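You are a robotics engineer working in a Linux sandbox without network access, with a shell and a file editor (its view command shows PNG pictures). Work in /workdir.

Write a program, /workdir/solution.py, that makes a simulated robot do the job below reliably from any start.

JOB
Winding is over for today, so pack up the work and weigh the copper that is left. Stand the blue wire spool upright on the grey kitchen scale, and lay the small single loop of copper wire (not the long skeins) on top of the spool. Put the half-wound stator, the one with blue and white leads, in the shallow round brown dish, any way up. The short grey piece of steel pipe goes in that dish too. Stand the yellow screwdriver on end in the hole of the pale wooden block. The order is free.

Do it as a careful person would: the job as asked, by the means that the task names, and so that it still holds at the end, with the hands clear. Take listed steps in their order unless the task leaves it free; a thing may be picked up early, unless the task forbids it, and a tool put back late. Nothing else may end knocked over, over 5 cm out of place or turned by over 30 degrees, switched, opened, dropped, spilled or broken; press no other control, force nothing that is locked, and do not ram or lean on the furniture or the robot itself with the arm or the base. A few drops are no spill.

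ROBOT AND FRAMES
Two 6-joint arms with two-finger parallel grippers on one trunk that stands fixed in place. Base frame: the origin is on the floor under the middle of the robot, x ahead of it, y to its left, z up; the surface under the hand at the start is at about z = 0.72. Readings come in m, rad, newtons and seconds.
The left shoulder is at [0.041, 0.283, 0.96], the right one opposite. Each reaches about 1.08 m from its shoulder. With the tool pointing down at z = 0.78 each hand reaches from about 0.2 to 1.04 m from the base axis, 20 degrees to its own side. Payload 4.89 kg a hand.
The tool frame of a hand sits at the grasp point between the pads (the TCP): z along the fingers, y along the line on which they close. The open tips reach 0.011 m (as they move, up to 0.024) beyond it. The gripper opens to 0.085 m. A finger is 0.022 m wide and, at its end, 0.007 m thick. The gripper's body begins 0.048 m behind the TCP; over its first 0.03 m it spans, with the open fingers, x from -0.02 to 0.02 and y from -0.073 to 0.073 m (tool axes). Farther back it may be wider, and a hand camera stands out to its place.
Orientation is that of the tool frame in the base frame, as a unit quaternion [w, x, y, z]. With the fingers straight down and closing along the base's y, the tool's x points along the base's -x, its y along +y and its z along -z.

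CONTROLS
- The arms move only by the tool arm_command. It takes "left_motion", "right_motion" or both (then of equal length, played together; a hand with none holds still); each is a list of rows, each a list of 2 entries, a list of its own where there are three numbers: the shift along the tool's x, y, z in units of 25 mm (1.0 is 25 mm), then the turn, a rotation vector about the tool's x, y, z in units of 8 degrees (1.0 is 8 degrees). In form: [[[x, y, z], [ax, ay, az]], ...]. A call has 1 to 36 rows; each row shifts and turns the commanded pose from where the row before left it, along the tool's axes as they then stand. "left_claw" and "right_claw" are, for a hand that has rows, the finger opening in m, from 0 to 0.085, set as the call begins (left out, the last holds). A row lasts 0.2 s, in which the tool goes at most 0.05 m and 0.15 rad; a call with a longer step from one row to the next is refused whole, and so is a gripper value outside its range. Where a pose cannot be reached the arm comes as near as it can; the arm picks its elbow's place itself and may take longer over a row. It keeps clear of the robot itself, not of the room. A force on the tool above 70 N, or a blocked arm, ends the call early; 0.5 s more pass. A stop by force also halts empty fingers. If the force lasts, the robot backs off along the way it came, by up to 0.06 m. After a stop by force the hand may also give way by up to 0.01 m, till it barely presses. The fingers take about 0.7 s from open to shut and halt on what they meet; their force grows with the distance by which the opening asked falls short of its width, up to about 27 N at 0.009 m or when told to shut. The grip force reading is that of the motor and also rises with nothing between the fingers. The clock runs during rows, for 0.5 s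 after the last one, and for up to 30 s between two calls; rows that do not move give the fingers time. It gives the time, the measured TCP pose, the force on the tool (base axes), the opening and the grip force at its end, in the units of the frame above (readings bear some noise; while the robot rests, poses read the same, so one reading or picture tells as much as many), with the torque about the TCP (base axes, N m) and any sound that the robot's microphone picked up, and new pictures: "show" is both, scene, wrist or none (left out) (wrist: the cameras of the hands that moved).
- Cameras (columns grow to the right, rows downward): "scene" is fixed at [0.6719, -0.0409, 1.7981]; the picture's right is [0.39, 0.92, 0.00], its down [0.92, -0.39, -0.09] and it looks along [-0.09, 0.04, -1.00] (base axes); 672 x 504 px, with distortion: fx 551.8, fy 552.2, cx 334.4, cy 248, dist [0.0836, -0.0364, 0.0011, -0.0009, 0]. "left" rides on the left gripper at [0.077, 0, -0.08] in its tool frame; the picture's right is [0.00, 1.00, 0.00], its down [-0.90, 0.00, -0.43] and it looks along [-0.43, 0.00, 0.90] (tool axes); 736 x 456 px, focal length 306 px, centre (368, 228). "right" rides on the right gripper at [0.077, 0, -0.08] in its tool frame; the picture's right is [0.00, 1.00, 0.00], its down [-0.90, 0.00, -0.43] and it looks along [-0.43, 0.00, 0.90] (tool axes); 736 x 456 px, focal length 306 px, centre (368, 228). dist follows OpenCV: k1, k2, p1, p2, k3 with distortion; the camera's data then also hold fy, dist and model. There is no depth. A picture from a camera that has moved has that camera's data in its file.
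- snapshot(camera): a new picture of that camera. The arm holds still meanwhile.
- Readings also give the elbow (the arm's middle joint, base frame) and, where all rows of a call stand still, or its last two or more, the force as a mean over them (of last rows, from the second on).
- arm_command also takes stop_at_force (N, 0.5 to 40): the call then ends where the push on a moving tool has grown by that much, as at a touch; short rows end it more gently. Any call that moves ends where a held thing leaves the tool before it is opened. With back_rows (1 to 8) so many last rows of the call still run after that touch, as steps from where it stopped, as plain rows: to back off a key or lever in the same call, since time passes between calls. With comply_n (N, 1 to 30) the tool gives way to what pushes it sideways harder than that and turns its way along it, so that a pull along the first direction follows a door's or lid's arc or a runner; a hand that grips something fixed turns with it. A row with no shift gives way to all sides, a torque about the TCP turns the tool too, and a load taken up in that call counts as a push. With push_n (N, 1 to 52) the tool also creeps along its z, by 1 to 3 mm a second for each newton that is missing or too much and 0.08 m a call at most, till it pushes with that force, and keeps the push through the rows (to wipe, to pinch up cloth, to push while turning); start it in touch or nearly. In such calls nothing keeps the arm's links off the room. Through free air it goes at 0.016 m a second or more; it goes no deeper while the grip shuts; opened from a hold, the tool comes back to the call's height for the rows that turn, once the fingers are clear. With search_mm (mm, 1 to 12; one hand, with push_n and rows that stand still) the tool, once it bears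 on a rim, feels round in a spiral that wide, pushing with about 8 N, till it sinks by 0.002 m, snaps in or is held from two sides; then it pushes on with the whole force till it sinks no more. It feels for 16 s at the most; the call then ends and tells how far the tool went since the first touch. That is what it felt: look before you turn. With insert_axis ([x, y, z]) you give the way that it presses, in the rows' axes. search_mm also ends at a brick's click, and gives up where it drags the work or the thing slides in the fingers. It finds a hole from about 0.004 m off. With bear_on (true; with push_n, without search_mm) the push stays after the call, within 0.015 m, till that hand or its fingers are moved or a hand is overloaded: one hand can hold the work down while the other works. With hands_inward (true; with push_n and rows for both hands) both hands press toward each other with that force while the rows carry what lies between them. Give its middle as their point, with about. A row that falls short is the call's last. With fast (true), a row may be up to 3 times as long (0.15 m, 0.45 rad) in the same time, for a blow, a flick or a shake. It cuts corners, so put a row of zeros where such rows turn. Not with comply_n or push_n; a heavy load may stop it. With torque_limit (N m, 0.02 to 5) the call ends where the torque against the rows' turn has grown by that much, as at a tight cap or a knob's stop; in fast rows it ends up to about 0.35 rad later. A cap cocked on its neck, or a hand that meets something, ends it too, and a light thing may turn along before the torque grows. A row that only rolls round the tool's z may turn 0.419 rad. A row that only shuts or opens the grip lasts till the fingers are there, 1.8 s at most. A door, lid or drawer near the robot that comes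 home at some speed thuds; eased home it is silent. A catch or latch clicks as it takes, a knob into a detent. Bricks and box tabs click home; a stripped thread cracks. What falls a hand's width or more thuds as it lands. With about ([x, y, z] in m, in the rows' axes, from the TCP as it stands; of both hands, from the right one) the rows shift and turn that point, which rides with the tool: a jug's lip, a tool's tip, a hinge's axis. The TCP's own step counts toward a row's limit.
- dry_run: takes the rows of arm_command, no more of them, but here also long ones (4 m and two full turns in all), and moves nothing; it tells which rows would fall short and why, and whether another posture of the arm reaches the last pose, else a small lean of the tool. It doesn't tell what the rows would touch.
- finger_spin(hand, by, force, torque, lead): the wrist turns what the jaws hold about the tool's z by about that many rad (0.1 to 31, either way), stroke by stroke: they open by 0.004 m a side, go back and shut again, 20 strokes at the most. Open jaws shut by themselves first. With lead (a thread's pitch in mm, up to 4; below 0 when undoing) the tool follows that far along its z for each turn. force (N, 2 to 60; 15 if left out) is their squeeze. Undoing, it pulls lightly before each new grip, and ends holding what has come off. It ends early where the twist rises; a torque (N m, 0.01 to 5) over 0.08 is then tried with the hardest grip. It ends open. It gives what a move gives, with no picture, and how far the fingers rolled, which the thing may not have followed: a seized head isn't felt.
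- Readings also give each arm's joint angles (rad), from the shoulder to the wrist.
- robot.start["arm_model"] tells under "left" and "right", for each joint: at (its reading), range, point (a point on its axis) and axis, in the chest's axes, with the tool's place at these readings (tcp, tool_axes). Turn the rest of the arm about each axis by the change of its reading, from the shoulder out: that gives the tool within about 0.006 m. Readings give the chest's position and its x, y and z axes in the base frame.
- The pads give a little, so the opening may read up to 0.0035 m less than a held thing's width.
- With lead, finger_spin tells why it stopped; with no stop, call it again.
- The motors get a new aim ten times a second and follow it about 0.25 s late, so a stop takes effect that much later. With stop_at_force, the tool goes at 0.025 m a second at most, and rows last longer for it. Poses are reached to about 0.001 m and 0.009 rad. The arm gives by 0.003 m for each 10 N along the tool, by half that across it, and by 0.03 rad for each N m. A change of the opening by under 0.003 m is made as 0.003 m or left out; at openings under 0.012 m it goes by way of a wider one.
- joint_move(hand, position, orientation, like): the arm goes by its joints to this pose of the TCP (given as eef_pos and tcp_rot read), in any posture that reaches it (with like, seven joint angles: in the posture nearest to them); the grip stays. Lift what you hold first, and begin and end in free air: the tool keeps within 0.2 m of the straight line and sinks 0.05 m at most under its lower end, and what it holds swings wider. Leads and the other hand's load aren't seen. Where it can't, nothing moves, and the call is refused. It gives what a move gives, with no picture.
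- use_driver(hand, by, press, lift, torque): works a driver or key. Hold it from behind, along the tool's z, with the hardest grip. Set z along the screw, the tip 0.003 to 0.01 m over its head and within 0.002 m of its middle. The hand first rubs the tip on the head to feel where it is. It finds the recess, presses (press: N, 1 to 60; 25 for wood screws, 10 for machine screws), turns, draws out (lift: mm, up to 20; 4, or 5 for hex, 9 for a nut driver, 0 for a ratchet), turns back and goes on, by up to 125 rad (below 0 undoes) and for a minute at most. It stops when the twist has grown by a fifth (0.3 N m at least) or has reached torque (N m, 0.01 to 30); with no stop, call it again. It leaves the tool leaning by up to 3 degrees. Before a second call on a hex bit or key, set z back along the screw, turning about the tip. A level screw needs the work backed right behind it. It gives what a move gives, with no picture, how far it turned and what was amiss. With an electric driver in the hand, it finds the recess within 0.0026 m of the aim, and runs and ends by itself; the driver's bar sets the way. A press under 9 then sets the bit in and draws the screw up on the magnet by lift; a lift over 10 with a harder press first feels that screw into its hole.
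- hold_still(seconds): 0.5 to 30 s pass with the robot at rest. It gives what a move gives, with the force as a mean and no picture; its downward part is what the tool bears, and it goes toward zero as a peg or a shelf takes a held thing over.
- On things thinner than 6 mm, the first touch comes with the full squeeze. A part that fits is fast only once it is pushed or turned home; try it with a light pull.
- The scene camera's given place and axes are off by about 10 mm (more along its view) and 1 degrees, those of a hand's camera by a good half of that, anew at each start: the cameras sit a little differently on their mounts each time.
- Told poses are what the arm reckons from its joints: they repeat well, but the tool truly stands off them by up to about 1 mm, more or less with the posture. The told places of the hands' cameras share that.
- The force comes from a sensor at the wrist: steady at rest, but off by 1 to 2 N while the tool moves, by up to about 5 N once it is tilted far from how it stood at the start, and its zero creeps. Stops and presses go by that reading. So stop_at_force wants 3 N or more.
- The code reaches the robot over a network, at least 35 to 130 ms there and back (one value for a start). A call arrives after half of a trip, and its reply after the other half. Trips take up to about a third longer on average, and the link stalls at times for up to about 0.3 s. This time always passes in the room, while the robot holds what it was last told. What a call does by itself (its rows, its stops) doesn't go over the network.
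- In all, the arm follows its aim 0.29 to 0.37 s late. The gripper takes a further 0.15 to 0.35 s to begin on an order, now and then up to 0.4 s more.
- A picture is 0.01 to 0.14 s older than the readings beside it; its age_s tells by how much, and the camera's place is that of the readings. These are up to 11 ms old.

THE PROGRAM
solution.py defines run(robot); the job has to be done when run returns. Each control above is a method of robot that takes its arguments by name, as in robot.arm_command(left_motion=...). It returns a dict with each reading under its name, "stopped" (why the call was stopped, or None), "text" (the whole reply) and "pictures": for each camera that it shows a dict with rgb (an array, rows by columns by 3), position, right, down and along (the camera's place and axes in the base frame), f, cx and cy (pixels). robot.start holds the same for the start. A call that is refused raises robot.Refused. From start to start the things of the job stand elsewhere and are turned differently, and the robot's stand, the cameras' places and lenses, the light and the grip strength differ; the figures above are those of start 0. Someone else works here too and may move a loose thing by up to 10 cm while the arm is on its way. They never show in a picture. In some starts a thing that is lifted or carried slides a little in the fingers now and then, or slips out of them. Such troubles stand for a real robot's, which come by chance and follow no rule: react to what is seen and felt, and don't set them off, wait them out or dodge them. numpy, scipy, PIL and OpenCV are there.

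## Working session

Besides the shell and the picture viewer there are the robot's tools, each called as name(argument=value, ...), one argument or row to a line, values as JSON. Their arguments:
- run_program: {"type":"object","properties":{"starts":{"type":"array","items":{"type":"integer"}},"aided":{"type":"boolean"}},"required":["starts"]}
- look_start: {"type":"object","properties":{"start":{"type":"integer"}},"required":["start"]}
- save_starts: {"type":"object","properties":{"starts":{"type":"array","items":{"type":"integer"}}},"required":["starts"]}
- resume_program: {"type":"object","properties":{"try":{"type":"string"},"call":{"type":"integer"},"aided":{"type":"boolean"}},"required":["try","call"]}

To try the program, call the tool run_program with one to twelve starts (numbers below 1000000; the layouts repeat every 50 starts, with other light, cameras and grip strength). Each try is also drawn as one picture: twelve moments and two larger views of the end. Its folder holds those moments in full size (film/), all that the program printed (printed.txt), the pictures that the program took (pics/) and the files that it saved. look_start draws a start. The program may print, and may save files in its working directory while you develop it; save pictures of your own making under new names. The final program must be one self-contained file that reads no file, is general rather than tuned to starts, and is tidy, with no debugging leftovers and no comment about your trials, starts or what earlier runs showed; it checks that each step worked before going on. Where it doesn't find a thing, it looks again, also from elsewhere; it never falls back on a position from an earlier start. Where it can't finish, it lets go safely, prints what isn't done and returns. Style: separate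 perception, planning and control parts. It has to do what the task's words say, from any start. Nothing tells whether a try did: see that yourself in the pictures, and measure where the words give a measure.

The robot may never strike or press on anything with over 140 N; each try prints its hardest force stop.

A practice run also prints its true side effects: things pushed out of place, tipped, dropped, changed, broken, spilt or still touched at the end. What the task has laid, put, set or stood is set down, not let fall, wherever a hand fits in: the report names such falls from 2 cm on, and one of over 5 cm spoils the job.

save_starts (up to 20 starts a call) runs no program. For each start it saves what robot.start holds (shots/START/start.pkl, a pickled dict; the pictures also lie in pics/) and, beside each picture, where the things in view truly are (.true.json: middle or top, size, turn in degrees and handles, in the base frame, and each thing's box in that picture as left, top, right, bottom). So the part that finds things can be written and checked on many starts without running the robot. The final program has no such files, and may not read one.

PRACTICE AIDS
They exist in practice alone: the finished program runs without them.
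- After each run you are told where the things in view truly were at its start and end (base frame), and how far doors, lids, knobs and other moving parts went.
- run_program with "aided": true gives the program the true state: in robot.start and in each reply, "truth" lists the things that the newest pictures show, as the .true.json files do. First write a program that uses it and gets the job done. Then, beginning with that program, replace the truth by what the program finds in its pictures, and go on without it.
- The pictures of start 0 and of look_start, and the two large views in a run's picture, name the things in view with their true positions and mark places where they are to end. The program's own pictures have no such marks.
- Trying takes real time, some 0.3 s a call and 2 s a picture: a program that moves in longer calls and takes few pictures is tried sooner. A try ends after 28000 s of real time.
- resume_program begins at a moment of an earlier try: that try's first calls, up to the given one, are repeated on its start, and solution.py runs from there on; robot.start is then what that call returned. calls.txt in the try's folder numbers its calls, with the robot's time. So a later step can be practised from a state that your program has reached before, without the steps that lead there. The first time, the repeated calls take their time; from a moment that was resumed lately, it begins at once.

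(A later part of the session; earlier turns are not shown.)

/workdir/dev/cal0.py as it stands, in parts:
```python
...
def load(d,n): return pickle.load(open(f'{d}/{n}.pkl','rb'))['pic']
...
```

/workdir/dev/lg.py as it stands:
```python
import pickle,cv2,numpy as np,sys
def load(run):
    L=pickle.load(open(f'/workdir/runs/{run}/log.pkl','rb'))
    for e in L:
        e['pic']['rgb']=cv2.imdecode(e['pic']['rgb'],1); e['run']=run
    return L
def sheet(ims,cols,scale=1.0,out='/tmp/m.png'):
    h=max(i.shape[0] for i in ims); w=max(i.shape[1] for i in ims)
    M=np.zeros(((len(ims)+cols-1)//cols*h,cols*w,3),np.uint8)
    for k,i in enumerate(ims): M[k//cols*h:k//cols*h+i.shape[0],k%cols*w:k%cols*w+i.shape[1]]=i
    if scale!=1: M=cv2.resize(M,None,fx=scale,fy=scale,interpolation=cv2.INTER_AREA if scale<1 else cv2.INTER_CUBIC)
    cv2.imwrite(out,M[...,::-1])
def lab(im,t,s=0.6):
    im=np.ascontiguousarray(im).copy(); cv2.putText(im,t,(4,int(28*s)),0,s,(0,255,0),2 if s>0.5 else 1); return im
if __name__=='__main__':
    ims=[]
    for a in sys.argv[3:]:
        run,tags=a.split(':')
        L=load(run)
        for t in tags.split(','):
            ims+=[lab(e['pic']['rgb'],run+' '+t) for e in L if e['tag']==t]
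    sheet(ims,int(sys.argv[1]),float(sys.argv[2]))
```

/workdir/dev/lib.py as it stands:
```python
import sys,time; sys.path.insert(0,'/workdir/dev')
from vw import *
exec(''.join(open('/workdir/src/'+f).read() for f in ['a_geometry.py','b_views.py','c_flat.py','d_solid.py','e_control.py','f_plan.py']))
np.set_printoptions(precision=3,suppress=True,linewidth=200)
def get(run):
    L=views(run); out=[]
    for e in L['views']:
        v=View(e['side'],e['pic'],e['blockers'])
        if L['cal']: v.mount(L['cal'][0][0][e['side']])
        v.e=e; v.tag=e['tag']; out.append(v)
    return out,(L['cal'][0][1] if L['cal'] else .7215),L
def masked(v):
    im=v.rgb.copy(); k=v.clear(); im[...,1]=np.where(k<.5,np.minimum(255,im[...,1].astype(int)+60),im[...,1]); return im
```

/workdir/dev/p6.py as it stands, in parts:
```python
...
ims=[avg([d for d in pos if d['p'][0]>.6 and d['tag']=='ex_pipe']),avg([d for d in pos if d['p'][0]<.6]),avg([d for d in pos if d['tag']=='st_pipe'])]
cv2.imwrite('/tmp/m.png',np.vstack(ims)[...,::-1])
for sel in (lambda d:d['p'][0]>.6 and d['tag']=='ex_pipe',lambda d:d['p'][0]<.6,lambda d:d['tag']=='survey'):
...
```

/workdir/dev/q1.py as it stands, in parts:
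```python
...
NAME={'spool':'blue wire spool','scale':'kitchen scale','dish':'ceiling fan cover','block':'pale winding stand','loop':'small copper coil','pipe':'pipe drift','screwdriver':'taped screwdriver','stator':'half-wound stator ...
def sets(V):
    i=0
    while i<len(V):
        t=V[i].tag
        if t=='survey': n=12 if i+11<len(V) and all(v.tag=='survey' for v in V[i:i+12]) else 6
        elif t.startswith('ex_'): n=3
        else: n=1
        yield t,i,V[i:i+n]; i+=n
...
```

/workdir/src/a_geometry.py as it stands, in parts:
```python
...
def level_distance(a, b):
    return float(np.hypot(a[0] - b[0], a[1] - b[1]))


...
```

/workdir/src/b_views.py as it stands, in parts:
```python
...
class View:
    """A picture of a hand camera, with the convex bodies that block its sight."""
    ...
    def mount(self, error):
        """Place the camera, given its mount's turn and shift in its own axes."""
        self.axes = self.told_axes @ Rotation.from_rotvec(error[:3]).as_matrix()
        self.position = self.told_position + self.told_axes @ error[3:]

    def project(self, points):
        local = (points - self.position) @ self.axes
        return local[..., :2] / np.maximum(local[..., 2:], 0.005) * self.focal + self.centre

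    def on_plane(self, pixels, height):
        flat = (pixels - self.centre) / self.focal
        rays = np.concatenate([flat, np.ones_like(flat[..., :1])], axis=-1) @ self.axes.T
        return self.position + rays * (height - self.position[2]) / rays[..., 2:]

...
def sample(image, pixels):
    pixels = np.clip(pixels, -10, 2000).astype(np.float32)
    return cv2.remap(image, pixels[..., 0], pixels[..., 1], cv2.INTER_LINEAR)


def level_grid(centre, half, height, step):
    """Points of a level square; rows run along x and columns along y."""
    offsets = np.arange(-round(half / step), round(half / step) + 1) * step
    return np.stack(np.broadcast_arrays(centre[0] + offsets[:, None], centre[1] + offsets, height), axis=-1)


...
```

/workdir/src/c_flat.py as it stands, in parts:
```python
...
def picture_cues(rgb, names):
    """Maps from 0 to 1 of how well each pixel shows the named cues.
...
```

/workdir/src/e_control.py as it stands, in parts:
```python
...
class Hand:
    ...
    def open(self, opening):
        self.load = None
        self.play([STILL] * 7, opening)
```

```bash
cd /workdir
cat dev/vw.py dev/q1.py; cat > dev/q8.py <<'E'
# orthophotos of the loop at each examine
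from q1 import *
tiles=[]
for run in sys.argv[1:]:
    V,z,L=get(run); last=None
    for tag,i,vs in sets(V):
        if tag!='ex_loop': continue
        t=np.array(vs[-1].e['truth'][NAME['loop']]['centre'])
        if NAME['loop'] not in vs[1].e['seen'] or (last is not None and np.linalg.norm(t-last)<.001): continue
        last=t
        v=vs[1]; g=level_grid(t,.07,t[2],.0006)
        im=sample(v.rgb,v.project(g))[::-1,::-1].copy()
        cv2.putText(im,'%s t%.0f z%.0f'%(run[-3:],v.e['clock'],t[2]*1e3),(2,12),0,.45,(255,255,0),1); tiles.append(im)
n=6
while len(tiles)%n: tiles.append(tiles[0]*0)
cv2.imwrite('/tmp/m.png',np.vstack([np.hstack(tiles[k:k+n]) for k in range(0,len(tiles),n)])[...,::-1])
E
cd dev; python3 q8.py 027_start103 027_start106 027_start123 027_start124 027_start125 027_start127 027_start128 026_start17
```

```text
import pickle,cv2,numpy as np,sys
sys.path.insert(0,'/workdir/dev')
from lg import sheet,lab
def views(run):
    L=pickle.load(open(f'/workdir/runs/{run}/log.pkl','rb'))
    for e in L['views']: e['pic']['rgb']=cv2.imdecode(e['pic']['rgb'],1)
    return L
if __name__=='__main__':
    ims=[]
    for a in sys.argv[3:]:
        run,idx=a.split(':'); V=views(run)['views']
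        for t in idx.split(','):
            sel=[int(t)] if t.lstrip('-').isdigit() else [i for i,e in enumerate(V) if e['tag']==t]
            ims+=[lab(V[i]['pic']['rgb'],'%s %d %s t%.0f'%(run,i,V[i]['tag'],V[i]['clock'])) for i in sel]
    sheet(ims,int(sys.argv[1]),float(sys.argv[2]))
# re-runs a flat finder on logged view sets; prints true score / best false score
import sys,glob,os; sys.path.insert(0,'dev')
from lib import *
NAME={'spool':'blue wire spool','scale':'kitchen scale','dish':'ceiling fan cover','block':'pale winding stand','loop':'small copper coil','pipe':'pipe drift','screwdriver':'taped screwdriver','stator':'half-wound stator'}
def sets(V):
    i=0
    while i<len(V):
        t=V[i].tag
        if t=='survey': n=12 if i+11<len(V) and all(v.tag=='survey' for v in V[i:i+12]) else 6
        elif t.startswith('ex_'): n=3
        else: n=1
        yield t,i,V[i:i+n]; i+=n
def sup(tr,p,z):
    d=tr.get('ceiling fan cover')
    return z+0.007 if d and np.linalg.norm(np.array(d['centre'][:2])-p[:2])<0.09 else z
if __name__=='__main__':
  name=sys.argv[1]
  for run in sys.argv[2:]:
    V,z,L=get(run); cnt={}; out=[]
    for tag,i,vs in sets(V):
        cnt[tag]=cnt.get(tag,0)+1
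        if tag not in('survey','ex_'+name,'st_'+name,'ex_screwdriver','ex_loop','ex_stator') or cnt[tag]>(6 if tag.endswith(name) else 2 if tag=='survey' else 1): continue
        tr=vs[-1].e['truth']; t=np.array(tr[NAME[name]]['centre'])
        c,half,n=(WORK_CENTRE,WORK_HALF,8) if tag=='survey' else (vs[len(vs)//2].on_plane(vs[0].centre-[0,75],z),0.125,4)
        S=[q for q in find_shape(SHAPES[name],vs,c,half,z if tag=='survey' else sup(tr,c,z),n) if np.hypot(*q.point[:2])<1.04]
        T=[q for q in S if level_distance(q.point,t)<0.012]; F=[q for q in S if level_distance(q.point,t)>0.022]
        inside=np.abs(t-c)[:2].max()<half
        out.append('%s:%s/%s'%(tag[:6],'%.2f(%.0f)'%(T[0].score,level_distance(T[0].point,t)*1e3) if T else 'MISS' if inside else '-','%.2f'%F[0].score+('@%.2f,%.2f'%tuple(F[0].point[:2]) if F[0].score>.47 else '') if F else '-'))
    print(run[9:],' '.join(out).replace('0.','.'),flush=True)
```

View /tmp/m.png

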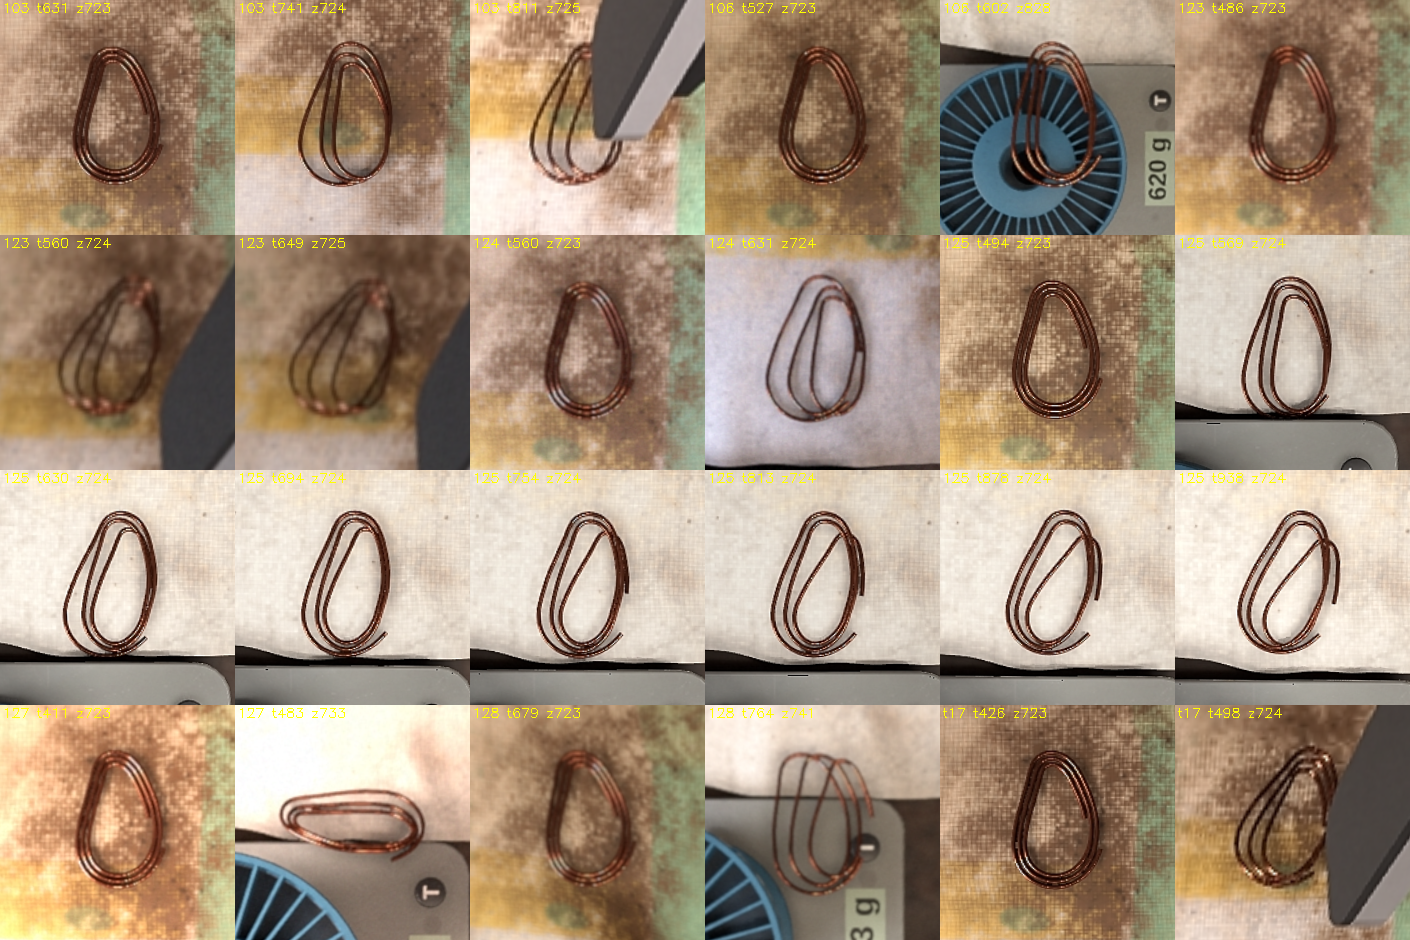

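```bash
cd /workdir; cat > dev/q9.py <<'E'
import pickle,sys,glob,numpy as np
np.set_printoptions(precision=3,suppress=True,linewidth=200)
for run in sys.argv[1:]:
  for d in sorted(glob.glob('/workdir/runs/%s*'%run)):
    L=pickle.load(open(d+'/log.pkl','rb')); C=[c for c in L['calls'] if c[1]!='dry_run']
    for i,(tag,m,a,r) in enumerate(C):
        for s in('left','right'):
            if abs(a.get(s+'_claw',0)-0.0578)<1e-4:
                out=[]
                for (_,m2,a2,r2) in C[i:i+12]:
                    if abs(a2.get(s+'_claw',0)-0.064)<1e-4: break
                    out.append('%.0f/%.1f/%.1f'%(r2[s+'_eef_pos'][2]*1e3-700,r2[s+'_width']*1e3,r2[s+'_finger_force']))
                print(d[-3:],'t%.0f'%r['clock'],' '.join(out))
E
python3 dev/q9.py 027 026
```

```text
103 t695 41/58.4/0.0 42/51.2/0.3 43/45.6/1.0 44/39.2/1.4 45/32.8/1.4 45/32.8/1.7 65/32.8/2.0 169/32.8/1.6
103 t760 41/58.4/0.1 42/51.2/0.0 44/45.6/0.2 44/39.6/0.8 46/31.2/2.1 46/33.2/1.1 65/33.2/0.9 171/32.8/0.1 171/32.8/0.0
103 t844 41/57.6/0.4 42/51.6/0.1 43/45.6/0.1 44/39.6/0.3 45/33.2/1.5 45/33.2/1.4 65/33.2/1.2 168/33.2/1.1 149/33.2/1.9
106 t545 41/57.3/0.3 43/52.5/0.0 43/46.0/1.4 45/36.7/2.0 45/32.5/2.1 45/32.5/2.1 65/32.5/1.5 169/32.5/1.3
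106 t621 146/58.5/0.1 147/51.5/0.0 148/45.5/0.7 149/36.5/2.0 150/32.5/1.9 150/32.5/2.0 168/32.0/1.7 170/32.0/1.5 149/32.0/1.8
109 t543 42/58.1/0.1 43/52.1/0.3 44/44.5/1.7 45/39.1/1.3 46/33.4/1.6 46/33.4/1.0 65/33.4/1.2 167/33.4/1.3 170/33.4/1.4 170/33.4/1.6 170/33.4/1.2 170/33.4/1.3
111 t452 41/56.2/0.7 43/50.3/0.8 44/44.8/1.9 44/38.5/2.3 45/32.6/1.0 45/32.6/0.4 64/32.6/1.2 169/32.6/0.0 169/32.6/0.9 150/32.9/1.0
114 t632 41/54.3/1.0 42/50.5/1.0 43/43.7/1.1 44/37.2/1.6 45/31.5/1.8 45/31.5/1.7 64/31.5/1.4 169/31.5/1.6 149/31.5/1.7
121 t576 41/57.2/0.1 42/48.3/1.2 43/44.3/1.6 44/37.3/2.4 44/32.4/1.8 44/32.4/1.5 64/32.1/0.9 169/32.1/1.1 149/32.1/1.0
123 t505 42/57.3/0.5 43/51.2/0.2 44/45.5/0.9 45/39.5/1.5 46/32.5/1.2 46/32.5/1.8 65/32.0/1.3 170/31.5/0.1 170/31.5/0.0
123 t594 42/57.5/0.6 42/51.5/0.2 45/45.5/0.0 45/39.3/0.6 46/33.3/2.4 46/33.3/1.8 65/32.8/1.0 170/32.5/0.0 170/32.5/0.1
124 t579 41/56.7/0.1 42/50.0/0.5 44/45.1/1.0 44/39.2/0.7 45/30.8/1.5 45/30.8/2.0 64/30.8/1.5 169/30.8/1.4
125 t515 41/56.2/0.1 42/50.5/0.2 43/44.8/1.2 44/39.1/1.1 45/32.3/1.4 45/32.3/1.1 64/32.3/1.6 170/32.3/1.7
125 t592 41/56.2/0.1 42/50.5/0.2 43/44.5/0.4 44/38.8/0.9 44/33.1/1.1 44/33.1/1.8 64/32.7/0.0 64/32.7/0.0
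125 t653 44/58.5/0.0 45/51.3/0.0 47/45.2/0.0 47/39.1/0.6 47/33.1/0.2 47/33.1/0.5 67/33.1/0.0 67/33.1/0.0
125 t718 44/58.5/0.1 46/51.3/0.0 47/45.2/0.0 47/39.1/0.1 49/33.1/0.1 49/33.1/0.1 68/33.1/0.1 68/33.1/0.0
125 t777 44/58.5/0.0 45/51.3/0.2 47/45.2/0.0 47/39.1/0.0 48/33.1/0.1 48/33.1/0.0 68/33.1/0.1 68/33.1/0.2
125 t838 43/58.5/0.0 44/51.3/0.1 46/45.2/0.1 46/39.1/0.2 47/31.5/1.0 47/31.5/1.1 67/31.2/0.0 67/31.2/0.0
125 t902 44/58.5/0.3 45/51.3/0.1 47/45.2/0.1 47/39.1/0.1 48/33.1/0.1 48/33.1/0.0 68/33.1/0.1 68/33.1/0.0
125 t962 43/58.5/0.1 45/51.3/0.0 46/45.2/0.0 47/39.1/0.1 47/33.1/0.1 47/33.1/0.0 67/33.1/0.0 67/33.1/0.1
126 t534 42/56.2/0.3 43/51.1/0.1 44/44.3/1.3 45/38.9/1.9 46/33.1/0.9 46/33.1/1.1 66/33.1/1.4 168/33.1/1.8 150/33.1/1.7
127 t429 42/56.3/1.0 43/50.9/0.1 44/44.8/1.4 46/39.0/0.7 46/32.0/1.4 46/32.0/2.3 66/31.7/1.7 171/31.7/1.6
128 t697 42/56.8/0.0 43/51.9/0.0 44/43.6/2.3 45/38.1/2.0 46/30.4/1.5 46/30.4/1.7 66/30.4/1.6 170/30.4/1.6
t15 t434 42/57.0/1.2 43/50.9/0.2 44/44.8/0.4 45/38.4/2.3 45/32.6/1.8 45/32.6/1.4 65/32.6/1.6 170/32.6/0.8 149/32.6/1.8
t17 t445 42/58.1/0.2 43/52.0/0.0 45/45.2/0.6 46/39.4/0.8 46/33.3/2.3 46/33.3/1.8 66/32.6/2.0 171/32.3/0.0 171/32.3/0.1
t17 t532 42/57.5/0.8 44/51.7/0.5 45/45.6/0.3 46/39.4/0.2 47/32.0/1.3 47/32.0/1.3 66/32.0/1.6 171/32.0/1.0 151/32.0/1.4
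t52 t438 42/55.9/0.1 42/50.4/0.8 44/44.7/0.9 45/38.5/1.3 45/32.8/1.2 45/32.8/1.1 65/32.8/1.1 170/32.8/0.8 149/32.8/1.8
t55 t431 41/56.4/0.3 43/50.7/0.3 44/44.1/1.6 44/38.7/1.3 46/32.4/1.4 46/32.4/1.0 65/32.4/1.2 170/32.4/1.0 150/32.4/1.3
t57 t439 42/55.4/0.2 43/50.4/0.0 44/43.9/2.0 45/38.9/2.3 45/31.7/2.1 45/31.7/2.5 65/31.3/1.8 170/31.3/1.3 150/31.3/1.9
t60 t446 41/56.4/0.0 42/50.4/0.4 43/43.9/0.8 44/38.7/1.3 45/31.7/1.1 45/31.7/1.8 64/31.7/1.8 169/31.7/1.0 149/31.7/1.3
t62 t455 42/58.0/0.1 43/50.0/0.7 44/44.4/1.4 45/38.8/2.0 45/32.5/1.7 45/32.5/2.1 65/32.5/1.6 170/32.5/1.2 150/32.5/1.3
t63 t447 41/56.4/0.3 42/50.4/0.5 44/44.9/0.7 45/38.4/1.9 45/32.4/1.7 45/32.4/2.3 64/31.9/1.9 170/31.9/0.9 149/32.4/1.4
t66 t436 40/57.5/0.0 42/51.3/0.0 43/45.6/0.8 44/38.1/1.8 44/32.3/2.2 44/32.3/1.9 64/32.3/0.9 168/32.3/1.5 149/32.3/1.0
t68 t545 42/57.6/0.1 43/47.9/1.4 44/43.9/1.0 45/36.4/1.3 45/31.3/1.8 45/31.3/1.7 65/31.0/1.2 170/31.0/1.1 150/31.0/1.2
t69 t435 42/54.5/0.8 43/50.8/0.0 44/43.2/1.2 45/37.5/1.5 45/32.0/1.6 45/32.0/1.3 65/32.0/1.4 168/32.0/1.8 150/32.0/1.4
t70 t460 42/54.9/0.8 43/51.3/0.7 44/43.5/1.2 45/39.6/0.6 46/30.3/1.9 46/30.3/1.5 65/30.0/1.9 168/30.0/1.6 150/30.3/1.6
```

```bash
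cd /workdir; ls -d runs/02[123]*; for d in runs/02[23]*; do echo $d; cut -c1-330 $d/printed.txt | head -8; done; ls dev
```

```text
runs/021_start0
runs/022_start0
runs/022_start4
runs/023_start0
runs/023_start1
runs/023_start4
runs/023_start5
runs/022_start0
gap 0.0005 hit True z0 0.7458 z 0.7470 Fz [0.5 1.3 0.7 0.7] w 3.8
   lifted w 3.8 Fz 0.0 rel [  8.  -1. -43.] corner z [-43. -47. -42. -34.]
   after [0.714, 0.07, 0.725]
gap 0.0 hit True z0 0.7459 z 0.7462 Fz [0.8 1.9 1.4 1.2] w 2.1
   lifted w 2.1 Fz 0.5 rel [  8.   5. -45.] corner z [-51. -75. -69. -40.]
   after [0.713, 0.063, 0.726]
gap 0.0012 hit True z0 0.7463 z 0.7473 Fz [0.6 2.6 1.3 1.1] w 2.1
   lifted w 2.1 Fz -0.4 rel [  9.  -2. -38.] corner z [-25. -25. -25. -33.]
runs/022_start4
gap 0.0005 hit True z0 0.7455 z 0.7466 Fz [0.  1.  0.3 0.1] w 4.0
   lifted w 4.4 Fz -0.5 rel [  8.  -2. -42.] corner z [-35. -43. -45. -51.]
   after [0.715, 0.12, 0.725]
gap 0.0 hit True z0 0.7470 z 0.7475 Fz [0.4 1.7 0.8 1. ] w 2.4
   lifted w 2.0 Fz -0.1 rel [ -5.  -2. -43.] corner z [-34. -37. -41. -57.]
   after [0.717, 0.12, 0.725]
gap 0.0012 hit True z0 0.7454 z 0.7475 Fz [ 0.1  0.7  0.  -0.1] w 2.0
   lifted w 2.0 Fz 0.0 rel [  6.  -4. -41.] corner z [-33. -32. -32. -61.]
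runs/023_start0
final 0.026 score 0.56 floor 0.7222 58:0/0.7 52:0/0.0 46:1/0.4 40:1/0.8 34:1/0.5 28:2/0.4 26:3/2.8 
   lifted w 26.2 f1.7 Fz 0.1 rel [  0.  -1. -24.] corner z [-23. -23. -25. -27.]    after [0.713, 0.066, 0.723]
final 0.0 score 0.47 floor 0.7222 58:0/0.6 52:0/0.1 46:0/-0.6 40:1/-0.3 34:1/0.5 28:2/0.4 10:26/1.5 
   lifted w 4.6 f26.6 Fz 0.7 rel [  1.  -1. -20.] corner z [-29. -34. -11.  10.]    after [0.711, 0.063, 0.724]
final 0.034 score 0.32 floor 0.7220 58:0/-0.1 52:0/-0.3 46:0/-0.5 40:0/1.4 34:0/1.3 
   lifted w 33.6 f0.1 Fz -0.2 rel [   2.   -1. -121.] corner z [-122. -122. -121. -122.]    after [0.711, 0.063, 0.724]
runs/023_start1
final 0.034 score 0.52 floor 0.7214 55:1/2.3 51:1/1.6 45:0/0.9 37:2/-0.1 33:2/0.2 
   lifted w 32.4 f1.7 Fz -0.3 rel [  0.  -0. -22.] corner z [-23. -23. -23. -25.]    after [0.763, 0.117, 0.723]
final 0.026 score 0.50 floor 0.7214 55:1/1.7 51:1/1.4 44:1/-0.2 38:1/0.9 33:1/0.0 27:1/0.8 27:2/0.7 
   lifted w 26.8 f1.3 Fz -0.7 rel [  1.  -0. -22.] corner z [-23. -22. -24. -26.]    after [0.763, 0.118, 0.723]
final 0.0 score 0.45 floor 0.7214 57:0/0.5 49:1/0.7 44:1/1.5 38:1/1.4 32:2/0.7 27:1/0.1 6:15/2.3 
   lifted w 3.6 f24.9 Fz -0.4 rel [  3.  -5. -24.] corner z [-19. -19. -19. -32.]    after [0.764, 0.106, 0.724]
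runs/023_start4
final 0.034 score 0.52 floor 0.7217 55:1/2.6 51:1/1.9 44:2/2.6 40:3/2.4 32:3/2.4 
   lifted w 32.0 f0.9 Fz -0.5 rel [  0.  -0. -22.] corner z [-23. -22. -23. -25.]    after [0.713, 0.116, 0.723]
final 0.026 score 0.52 floor 0.7220 58:1/0.3 50:0/0.4 45:1/0.9 40:1/0.4 31:2/1.7 27:2/0.9 27:2/1.1 
   lifted w 26.4 f1.2 Fz -0.4 rel [  4.  -2. -24.] corner z [-21. -21. -24. -35.]    after [0.718, 0.109, 0.723]
final 0.0 score 0.48 floor 0.7221 54:1/2.1 51:1/2.0 45:0/1.5 40:0/0.4 33:1/0.3 27:2/0.1 7:33/-0.2 
   lifted w 6.8 f32.4 Fz -0.9 rel [  2.  -1. -23.] corner z [-27. -30. -18.  -6.]    after [0.717, 0.108, 0.723]
runs/023_start5
final 0.034 score 0.52 floor 0.7224 58:0/0.0 53:0/-0.4 44:2/-0.1 40:0/0.7 31:2/-0.1 
   lifted w 31.2 f1.8 Fz -0.6 rel [  0.  -0. -24.] corner z [-24. -24. -24. -27.]    after [0.763, 0.017, 0.723]
final 0.026 score 0.49 floor 0.7224 55:1/1.3 51:1/1.0 45:1/1.4 39:2/1.3 33:1/-0.7 26:2/-0.5 26:2/-0.1 
   lifted w 25.6 f0.7 Fz -0.8 rel [  6.  -8. -39.] corner z [-52.   0. -30. -56.]    after [0.762, -0.002, 0.724]
final 0.0 score 0.40 floor 0.7223 55:0/2.6 51:1/1.9 45:1/2.2 38:1/1.3 33:1/1.0 28:2/0.7 7:17/2.0 
   lifted w 3.6 f23.2 Fz -0.6 rel [  1.  -0. -21.] corner z [-20.  -7.  11. -14.]    after [0.76, -0.004, 0.724]
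base.py
cal0.py
calls.py
e1.py
e10.py
e11.py
e12.py
e13.py
e14.py
e15.py
e16.py
e17.py
e18.py
e2.py
e3.py
e4.py
e5.py
e6.py
e7.py
e8.py
e9.py
h.py
h2.py
inj.py
lg.py
lib.py
meas.py
meas2.py
mk.sh
mont.py
p0.py
p1.py
p2.py
p3.py
p4.py
p5.py
p6.py
p7.py
q1.py
q2.py
q3.py
q4.py
q5.py
q6.py
q7.py
q8.py
q9.py
sol_026.py
t0.py
t1.py
t10.py
t11.py
t2.py
t3.py
t4.py
t5.py
t6.py
t7.py
t8.py
t9.py
tab.py
tab2.py
v1.py
v2.py
v3.py
v4.py
vw.py
x_loop.py
z_log.py
```

```bash
cd /workdir/dev; cat > q10.py <<'E'
from q1 import *
tiles=[]
for run in sys.argv[1:]:
    V,z,L=get(run)
    for v in V:
        if v.tag=='st_spool' and 0.028<v.e['w']<0.036:
            im=v.rgb[150:400,230:510].copy(); im=cv2.resize(im,None,fx=1,fy=1)
            cv2.putText(im,'%s t%.0f'%(run[-3:],v.e['clock']),(2,12),0,.45,(255,255,0),1); tiles.append(im)
n=5
while len(tiles)%n: tiles.append(tiles[0]*0)
cv2.imwrite('/tmp/m.png',np.vstack([np.hstack(tiles[k:k+n]) for k in range(0,len(tiles),n)])[...,::-1])
E
python3 q10.py 027_start103 027_start106 027_start109 027_start111 027_start114 027_start121 027_start126 026_start17 026_start70
```

```text
(no output)
```

View /tmp/m.png

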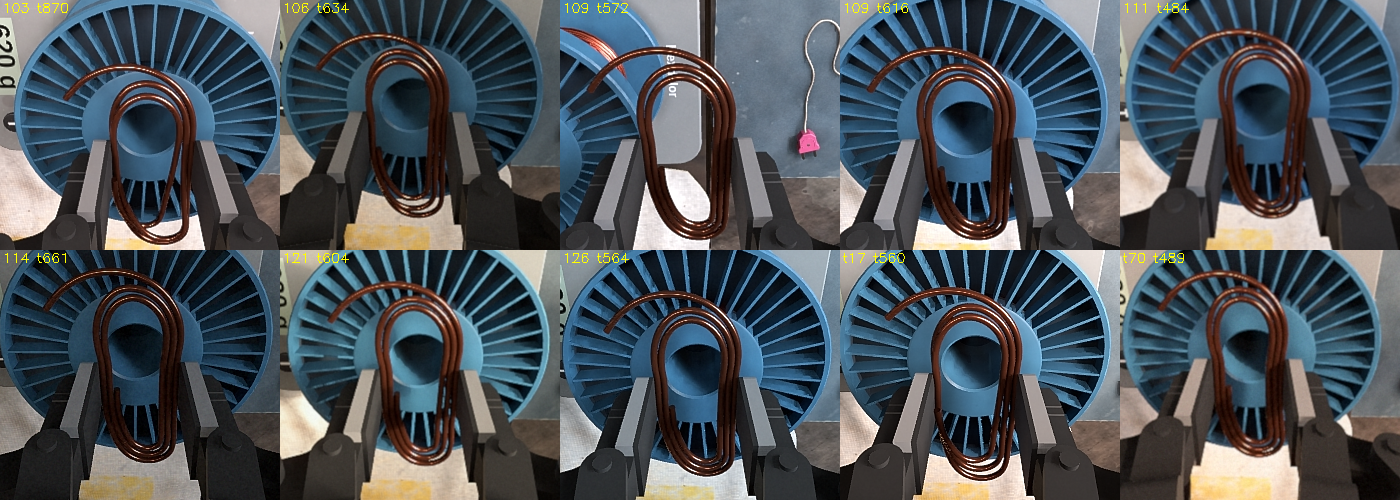

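```bash
cd /workdir/dev; cat e18.py | head -60; ls ../runs/023_start1 ../runs/023_start1/pics; cat lg.py
```

```text
def job(robot):
    st = {'r': robot.start}; W.st = st; W.T = {}; note(robot.start, 'start')
    Rr = Arm(robot, 'right', st); n = W.held = 'taped screwdriver'
    mv(Rr, [0.55, -0.45, 1.0]); note(robot.snapshot(camera='scene'), '')
    t = W.T[n]; c = C(n); a = rot(Z, t['yaw']) @ [1, 0, 0]; R = down(t['yaw'], 0); gp = c - a * 0.04
    mv(Rr, gp + Z * 0.09, R, claw=0.04); mv(Rr, gp + Z * 0.035); mv(Rr, np.r_[gp[:2], 0.747], step=0.004, stop_at_force=4); Rr.grip(0.0)
    tip = R.T @ (c + a * 0.097 - Z * 0.002 - Rr.p)
    mv(Rr, Rr.p + Z * 0.1, step=0.02)
    b = C('pale winding stand'); R2 = frame([-1, 0, 0], [0, 1, 0]); p2 = np.r_[b[:2], 0.79] - R2 @ tip
    mv(Rr, [0.6, -0.2, 0.97], R2); mv(Rr, p2)
    def T(tag):
        snap(Rr, tag); t = W.T[n]; print(tag, ((C(n) - b) * 1e3).round(), t['foot_top_z'], t['tilt'], 'F', (Rr.F - F0).round(2), 'block', ((C('pale winding stand') - b) * 1e3).round())
    def about(pt, deg):
        Q = rot([0, 1, 0], -deg); mv(Rr, pt + Q @ (Rr.p - pt), Q @ Rr.R, turn=0.03)
    k = int(round((b[0] - 0.4) / 0.05)) * 3 + int(round((b[1] + 0.28) / 0.05)); ang = {4: 2, 8: 4, 5: 6, 6: 25}[k]
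    Rr.grip(None, 3); F0 = Rr.F; T('over ang %d' % ang)
    mv(Rr, p2 - Z * 0.055 - np.r_[(C(n) - b)[:2], 0], step=0.004, stop_at_force=4); Rr.grip(None, 3); F0 = Rr.F; T('in')
    if ang < 20:
        mv(Rr, Rr.p - [0.010, 0, 0], R2, step=0.002); Rr.grip(None, 3); T('wall')
        about(np.array([C('pale winding stand')[0] - 0.008, b[1], 0.765]), ang)
    else:
        about(np.array([b[0], b[1], 0.748]), ang)
    T('tilted')
    mv(Rr, Rr.p + Rr.R @ [-0.02, 0, 0], step=0.002, stop_at_force=3); Rr.grip(None, 3); T('down')
    Rr.grip(Rr.w + 0.004, 6); T('eased'); Rr.grip(0.06, 6); mv(Rr, Rr.p - Rr.R[:, 2] * 0.06, step=0.01); T('back')
    st['r'] = robot.hold_still(seconds=30); T('wait')
../runs/023_start1:
calls.txt
film
film.png
log.pkl
pics
printed.txt
solution.py

../runs/023_start1/pics:
000_left.json
000_left.png
000_right.json
000_right.png
000_scene.json
000_scene.png
004_left.json
004_left.png
006_left.json
006_left.png
009_left.json
009_left.png
011_left.json
011_left.png
026_left.json
026_left.png
034_left.json
034_left.png
040_left.json
040_left.png
044_left.json
044_left.png
046_left.json
046_left.png
049_left.json
049_left.png
066_left.json
066_left.png
074_left.json
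074_left.png
080_left.json
080_left.png
083_left.json
083_left.png
086_left.json
086_left.png
088_left.json
088_left.png
104_left.json
104_left.png
112_left.json
112_left.png
117_left.json
117_left.png
import pickle,cv2,numpy as np,sys
def load(run):
    L=pickle.load(open(f'/workdir/runs/{run}/log.pkl','rb'))
    for e in L:
        e['pic']['rgb']=cv2.imdecode(e['pic']['rgb'],1); e['run']=run
    return L
def sheet(ims,cols,scale=1.0,out='/tmp/m.png'):
    h=max(i.shape[0] for i in ims); w=max(i.shape[1] for i in ims)
    M=np.zeros(((len(ims)+cols-1)//cols*h,cols*w,3),np.uint8)
    for k,i in enumerate(ims): M[k//cols*h:k//cols*h+i.shape[0],k%cols*w:k%cols*w+i.shape[1]]=i
    if scale!=1: M=cv2.resize(M,None,fx=scale,fy=scale,interpolation=cv2.INTER_AREA if scale<1 else cv2.INTER_CUBIC)
    cv2.imwrite(out,M[...,::-1])
def lab(im,t,s=0.6):
    im=np.ascontiguousarray(im).copy(); cv2.putText(im,t,(4,int(28*s)),0,s,(0,255,0),2 if s>0.5 else 1); return im
if __name__=='__main__':
    ims=[]
    for a in sys.argv[3:]:
        run,tags=a.split(':')
        L=load(run)
        for t in tags.split(','):
            ims+=[lab(e['pic']['rgb'],run+' '+t) for e in L if e['tag']==t]
    sheet(ims,int(sys.argv[1]),float(sys.argv[2]))
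```

```bash
cd /workdir/dev; python3 - <<'E'
import cv2,glob,numpy as np
rows=[]
for r in (0,1,4,5):
    f=sorted(glob.glob('../runs/023_start%d/pics/*_left.png'%r))
    sel=f[-12:-11]+f[-7:-6]+f[-3:] if r else f[-12:-7]
    rows.append(np.hstack([cv2.imread(x)[150:400,230:510] for x in sel]))
cv2.imwrite('/tmp/m.png',np.vstack(rows))
E
```

```text
(no output)
```

View /tmp/m.png

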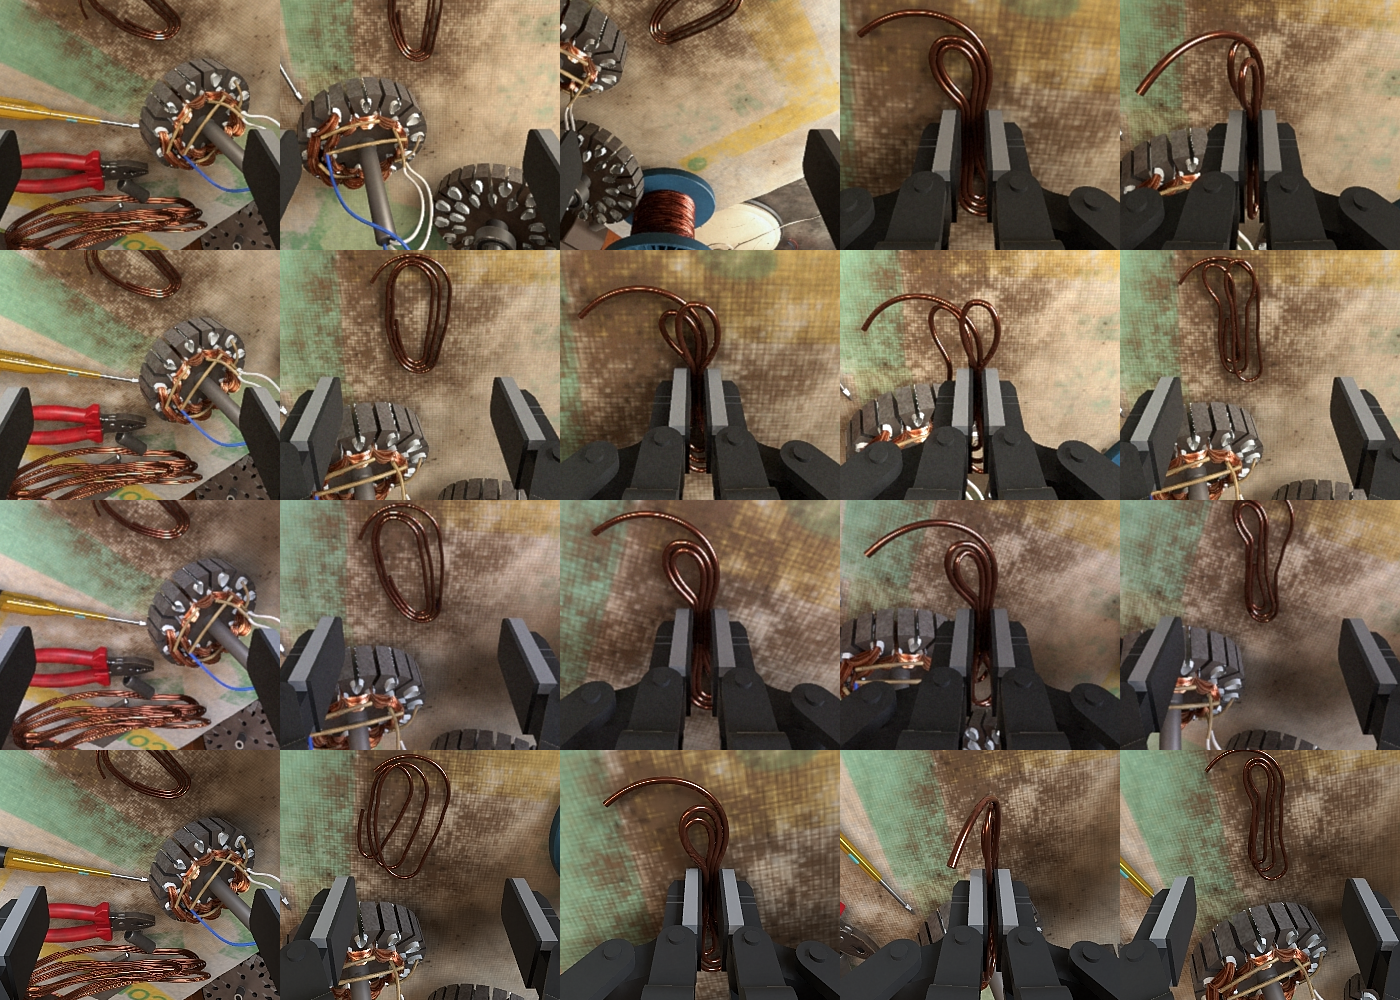

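```bash
cd /workdir/dev; cat > q11.py <<'E'
# collect loop samples: (label, views, true centre, table)
from q1 import *
import pickle
S=[]
for run in sys.argv[1:]:
    V,z,L=get(run); last=None; onspool=False
    for tag,i,vs in sets(V):
        if tag not in('ex_loop','survey','ex_spool'): continue
        tr=vs[-1].e['truth']
        if NAME['loop'] not in tr: continue
        t=np.array(tr[NAME['loop']]['centre'])
        if tag=='ex_spool' and (t[2]<.8 or onspool): continue
        onspool|=tag=='ex_spool'
        key=(tag,tuple(t.round(3)),tuple(vs[1].position.round(2)))
        if key==last: continue
        last=key
        S.append(dict(run=run,tag=tag,clock=vs[0].e['clock'],t=t,z=z,views=[(v.side,v.e['pic'],v.blockers,L['cal'][0][0][v.side]) for v in vs],truth={k:np.array(x['centre']) for k,x in tr.items() if 'centre' in x}))
pickle.dump(S,open('/tmp/loops.pkl','wb')); print(len(S))
E
python3 q11.py $(cd ../runs; ls -d 027_*) 026_start17 025_start17 026_start70 026_start68; ls -la /tmp/loops.pkl
cat > q12.py <<'E'
from q1 import *
import pickle
def samples():
    S=pickle.load(open('/tmp/loops.pkl','rb'))
    for s in S:
        vs=[]
        for side,pic,bl,cal in s['views']:
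            v=View(side,pic,bl); v.mount(cal); vs.append(v)
        s['views']=vs; s['name']='%s/%s/%.0f'%(s['run'][-3:],s['tag'][:6],s['clock'])
        s['aim']=vs[1].on_plane(vs[0].centre-[0,75],s['t'][2])
    return S
def wire(rgb):
    log=np.log(rgb.astype(np.float32)+8)
    k=cv2.getStructuringElement(cv2.MORPH_ELLIPSE,(13,13))
    red=log[...,0]-(log[...,1]+log[...,2])/2
    dark=cv2.medianBlur(np.clip(log[...,1]*40,0,255).astype(np.uint8),25).astype(np.float32)/40-log[...,1]
    rg=log[...,0]-log[...,1]
    return dark,rg
if __name__=='__main__':
    tiles=[]; seen=set()
    for s in samples():
        if s['tag']!='ex_loop' or level_distance(s['aim'],s['t'])>.1 or (s['run'],tuple(s['t'].round(2))) in seen: continue
        if not(s['t'][2]>.7235 or s['run'][-3:] in('123','127')): continue
        seen.add((s['run'],tuple(s['t'].round(2))))
        g=level_grid(s['t'],.075,s['t'][2],.001); v=s['views'][1]
        im=sample(v.rgb,v.project(g)); d,rg=wire(im)
        c=picture_cues(im,['copper','reddish'])
        u=lambda a:np.repeat((np.clip(a,0,1)*255).astype(np.uint8)[...,None],3,2)
        im=im.copy(); cv2.putText(im,s['name'],(2,12),0,.35,(255,255,0),1)
        tiles.append(np.hstack([im,u(d),u(rg),u(c['copper']),u(np.clip(d/.5,0,1)*c['reddish'])]))
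    n=2
    while len(tiles)%n: tiles.append(tiles[0]*0)
    cv2.imwrite('/tmp/m.png',np.vstack([np.hstack(tiles[k:k+n]) for k in range(0,len(tiles),n)])[...,::-1])
E
python3 q12.py
```

```text
115
-rw-r--r-- 1 agent agent 620261286 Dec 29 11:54 /tmp/loops.pkl
```

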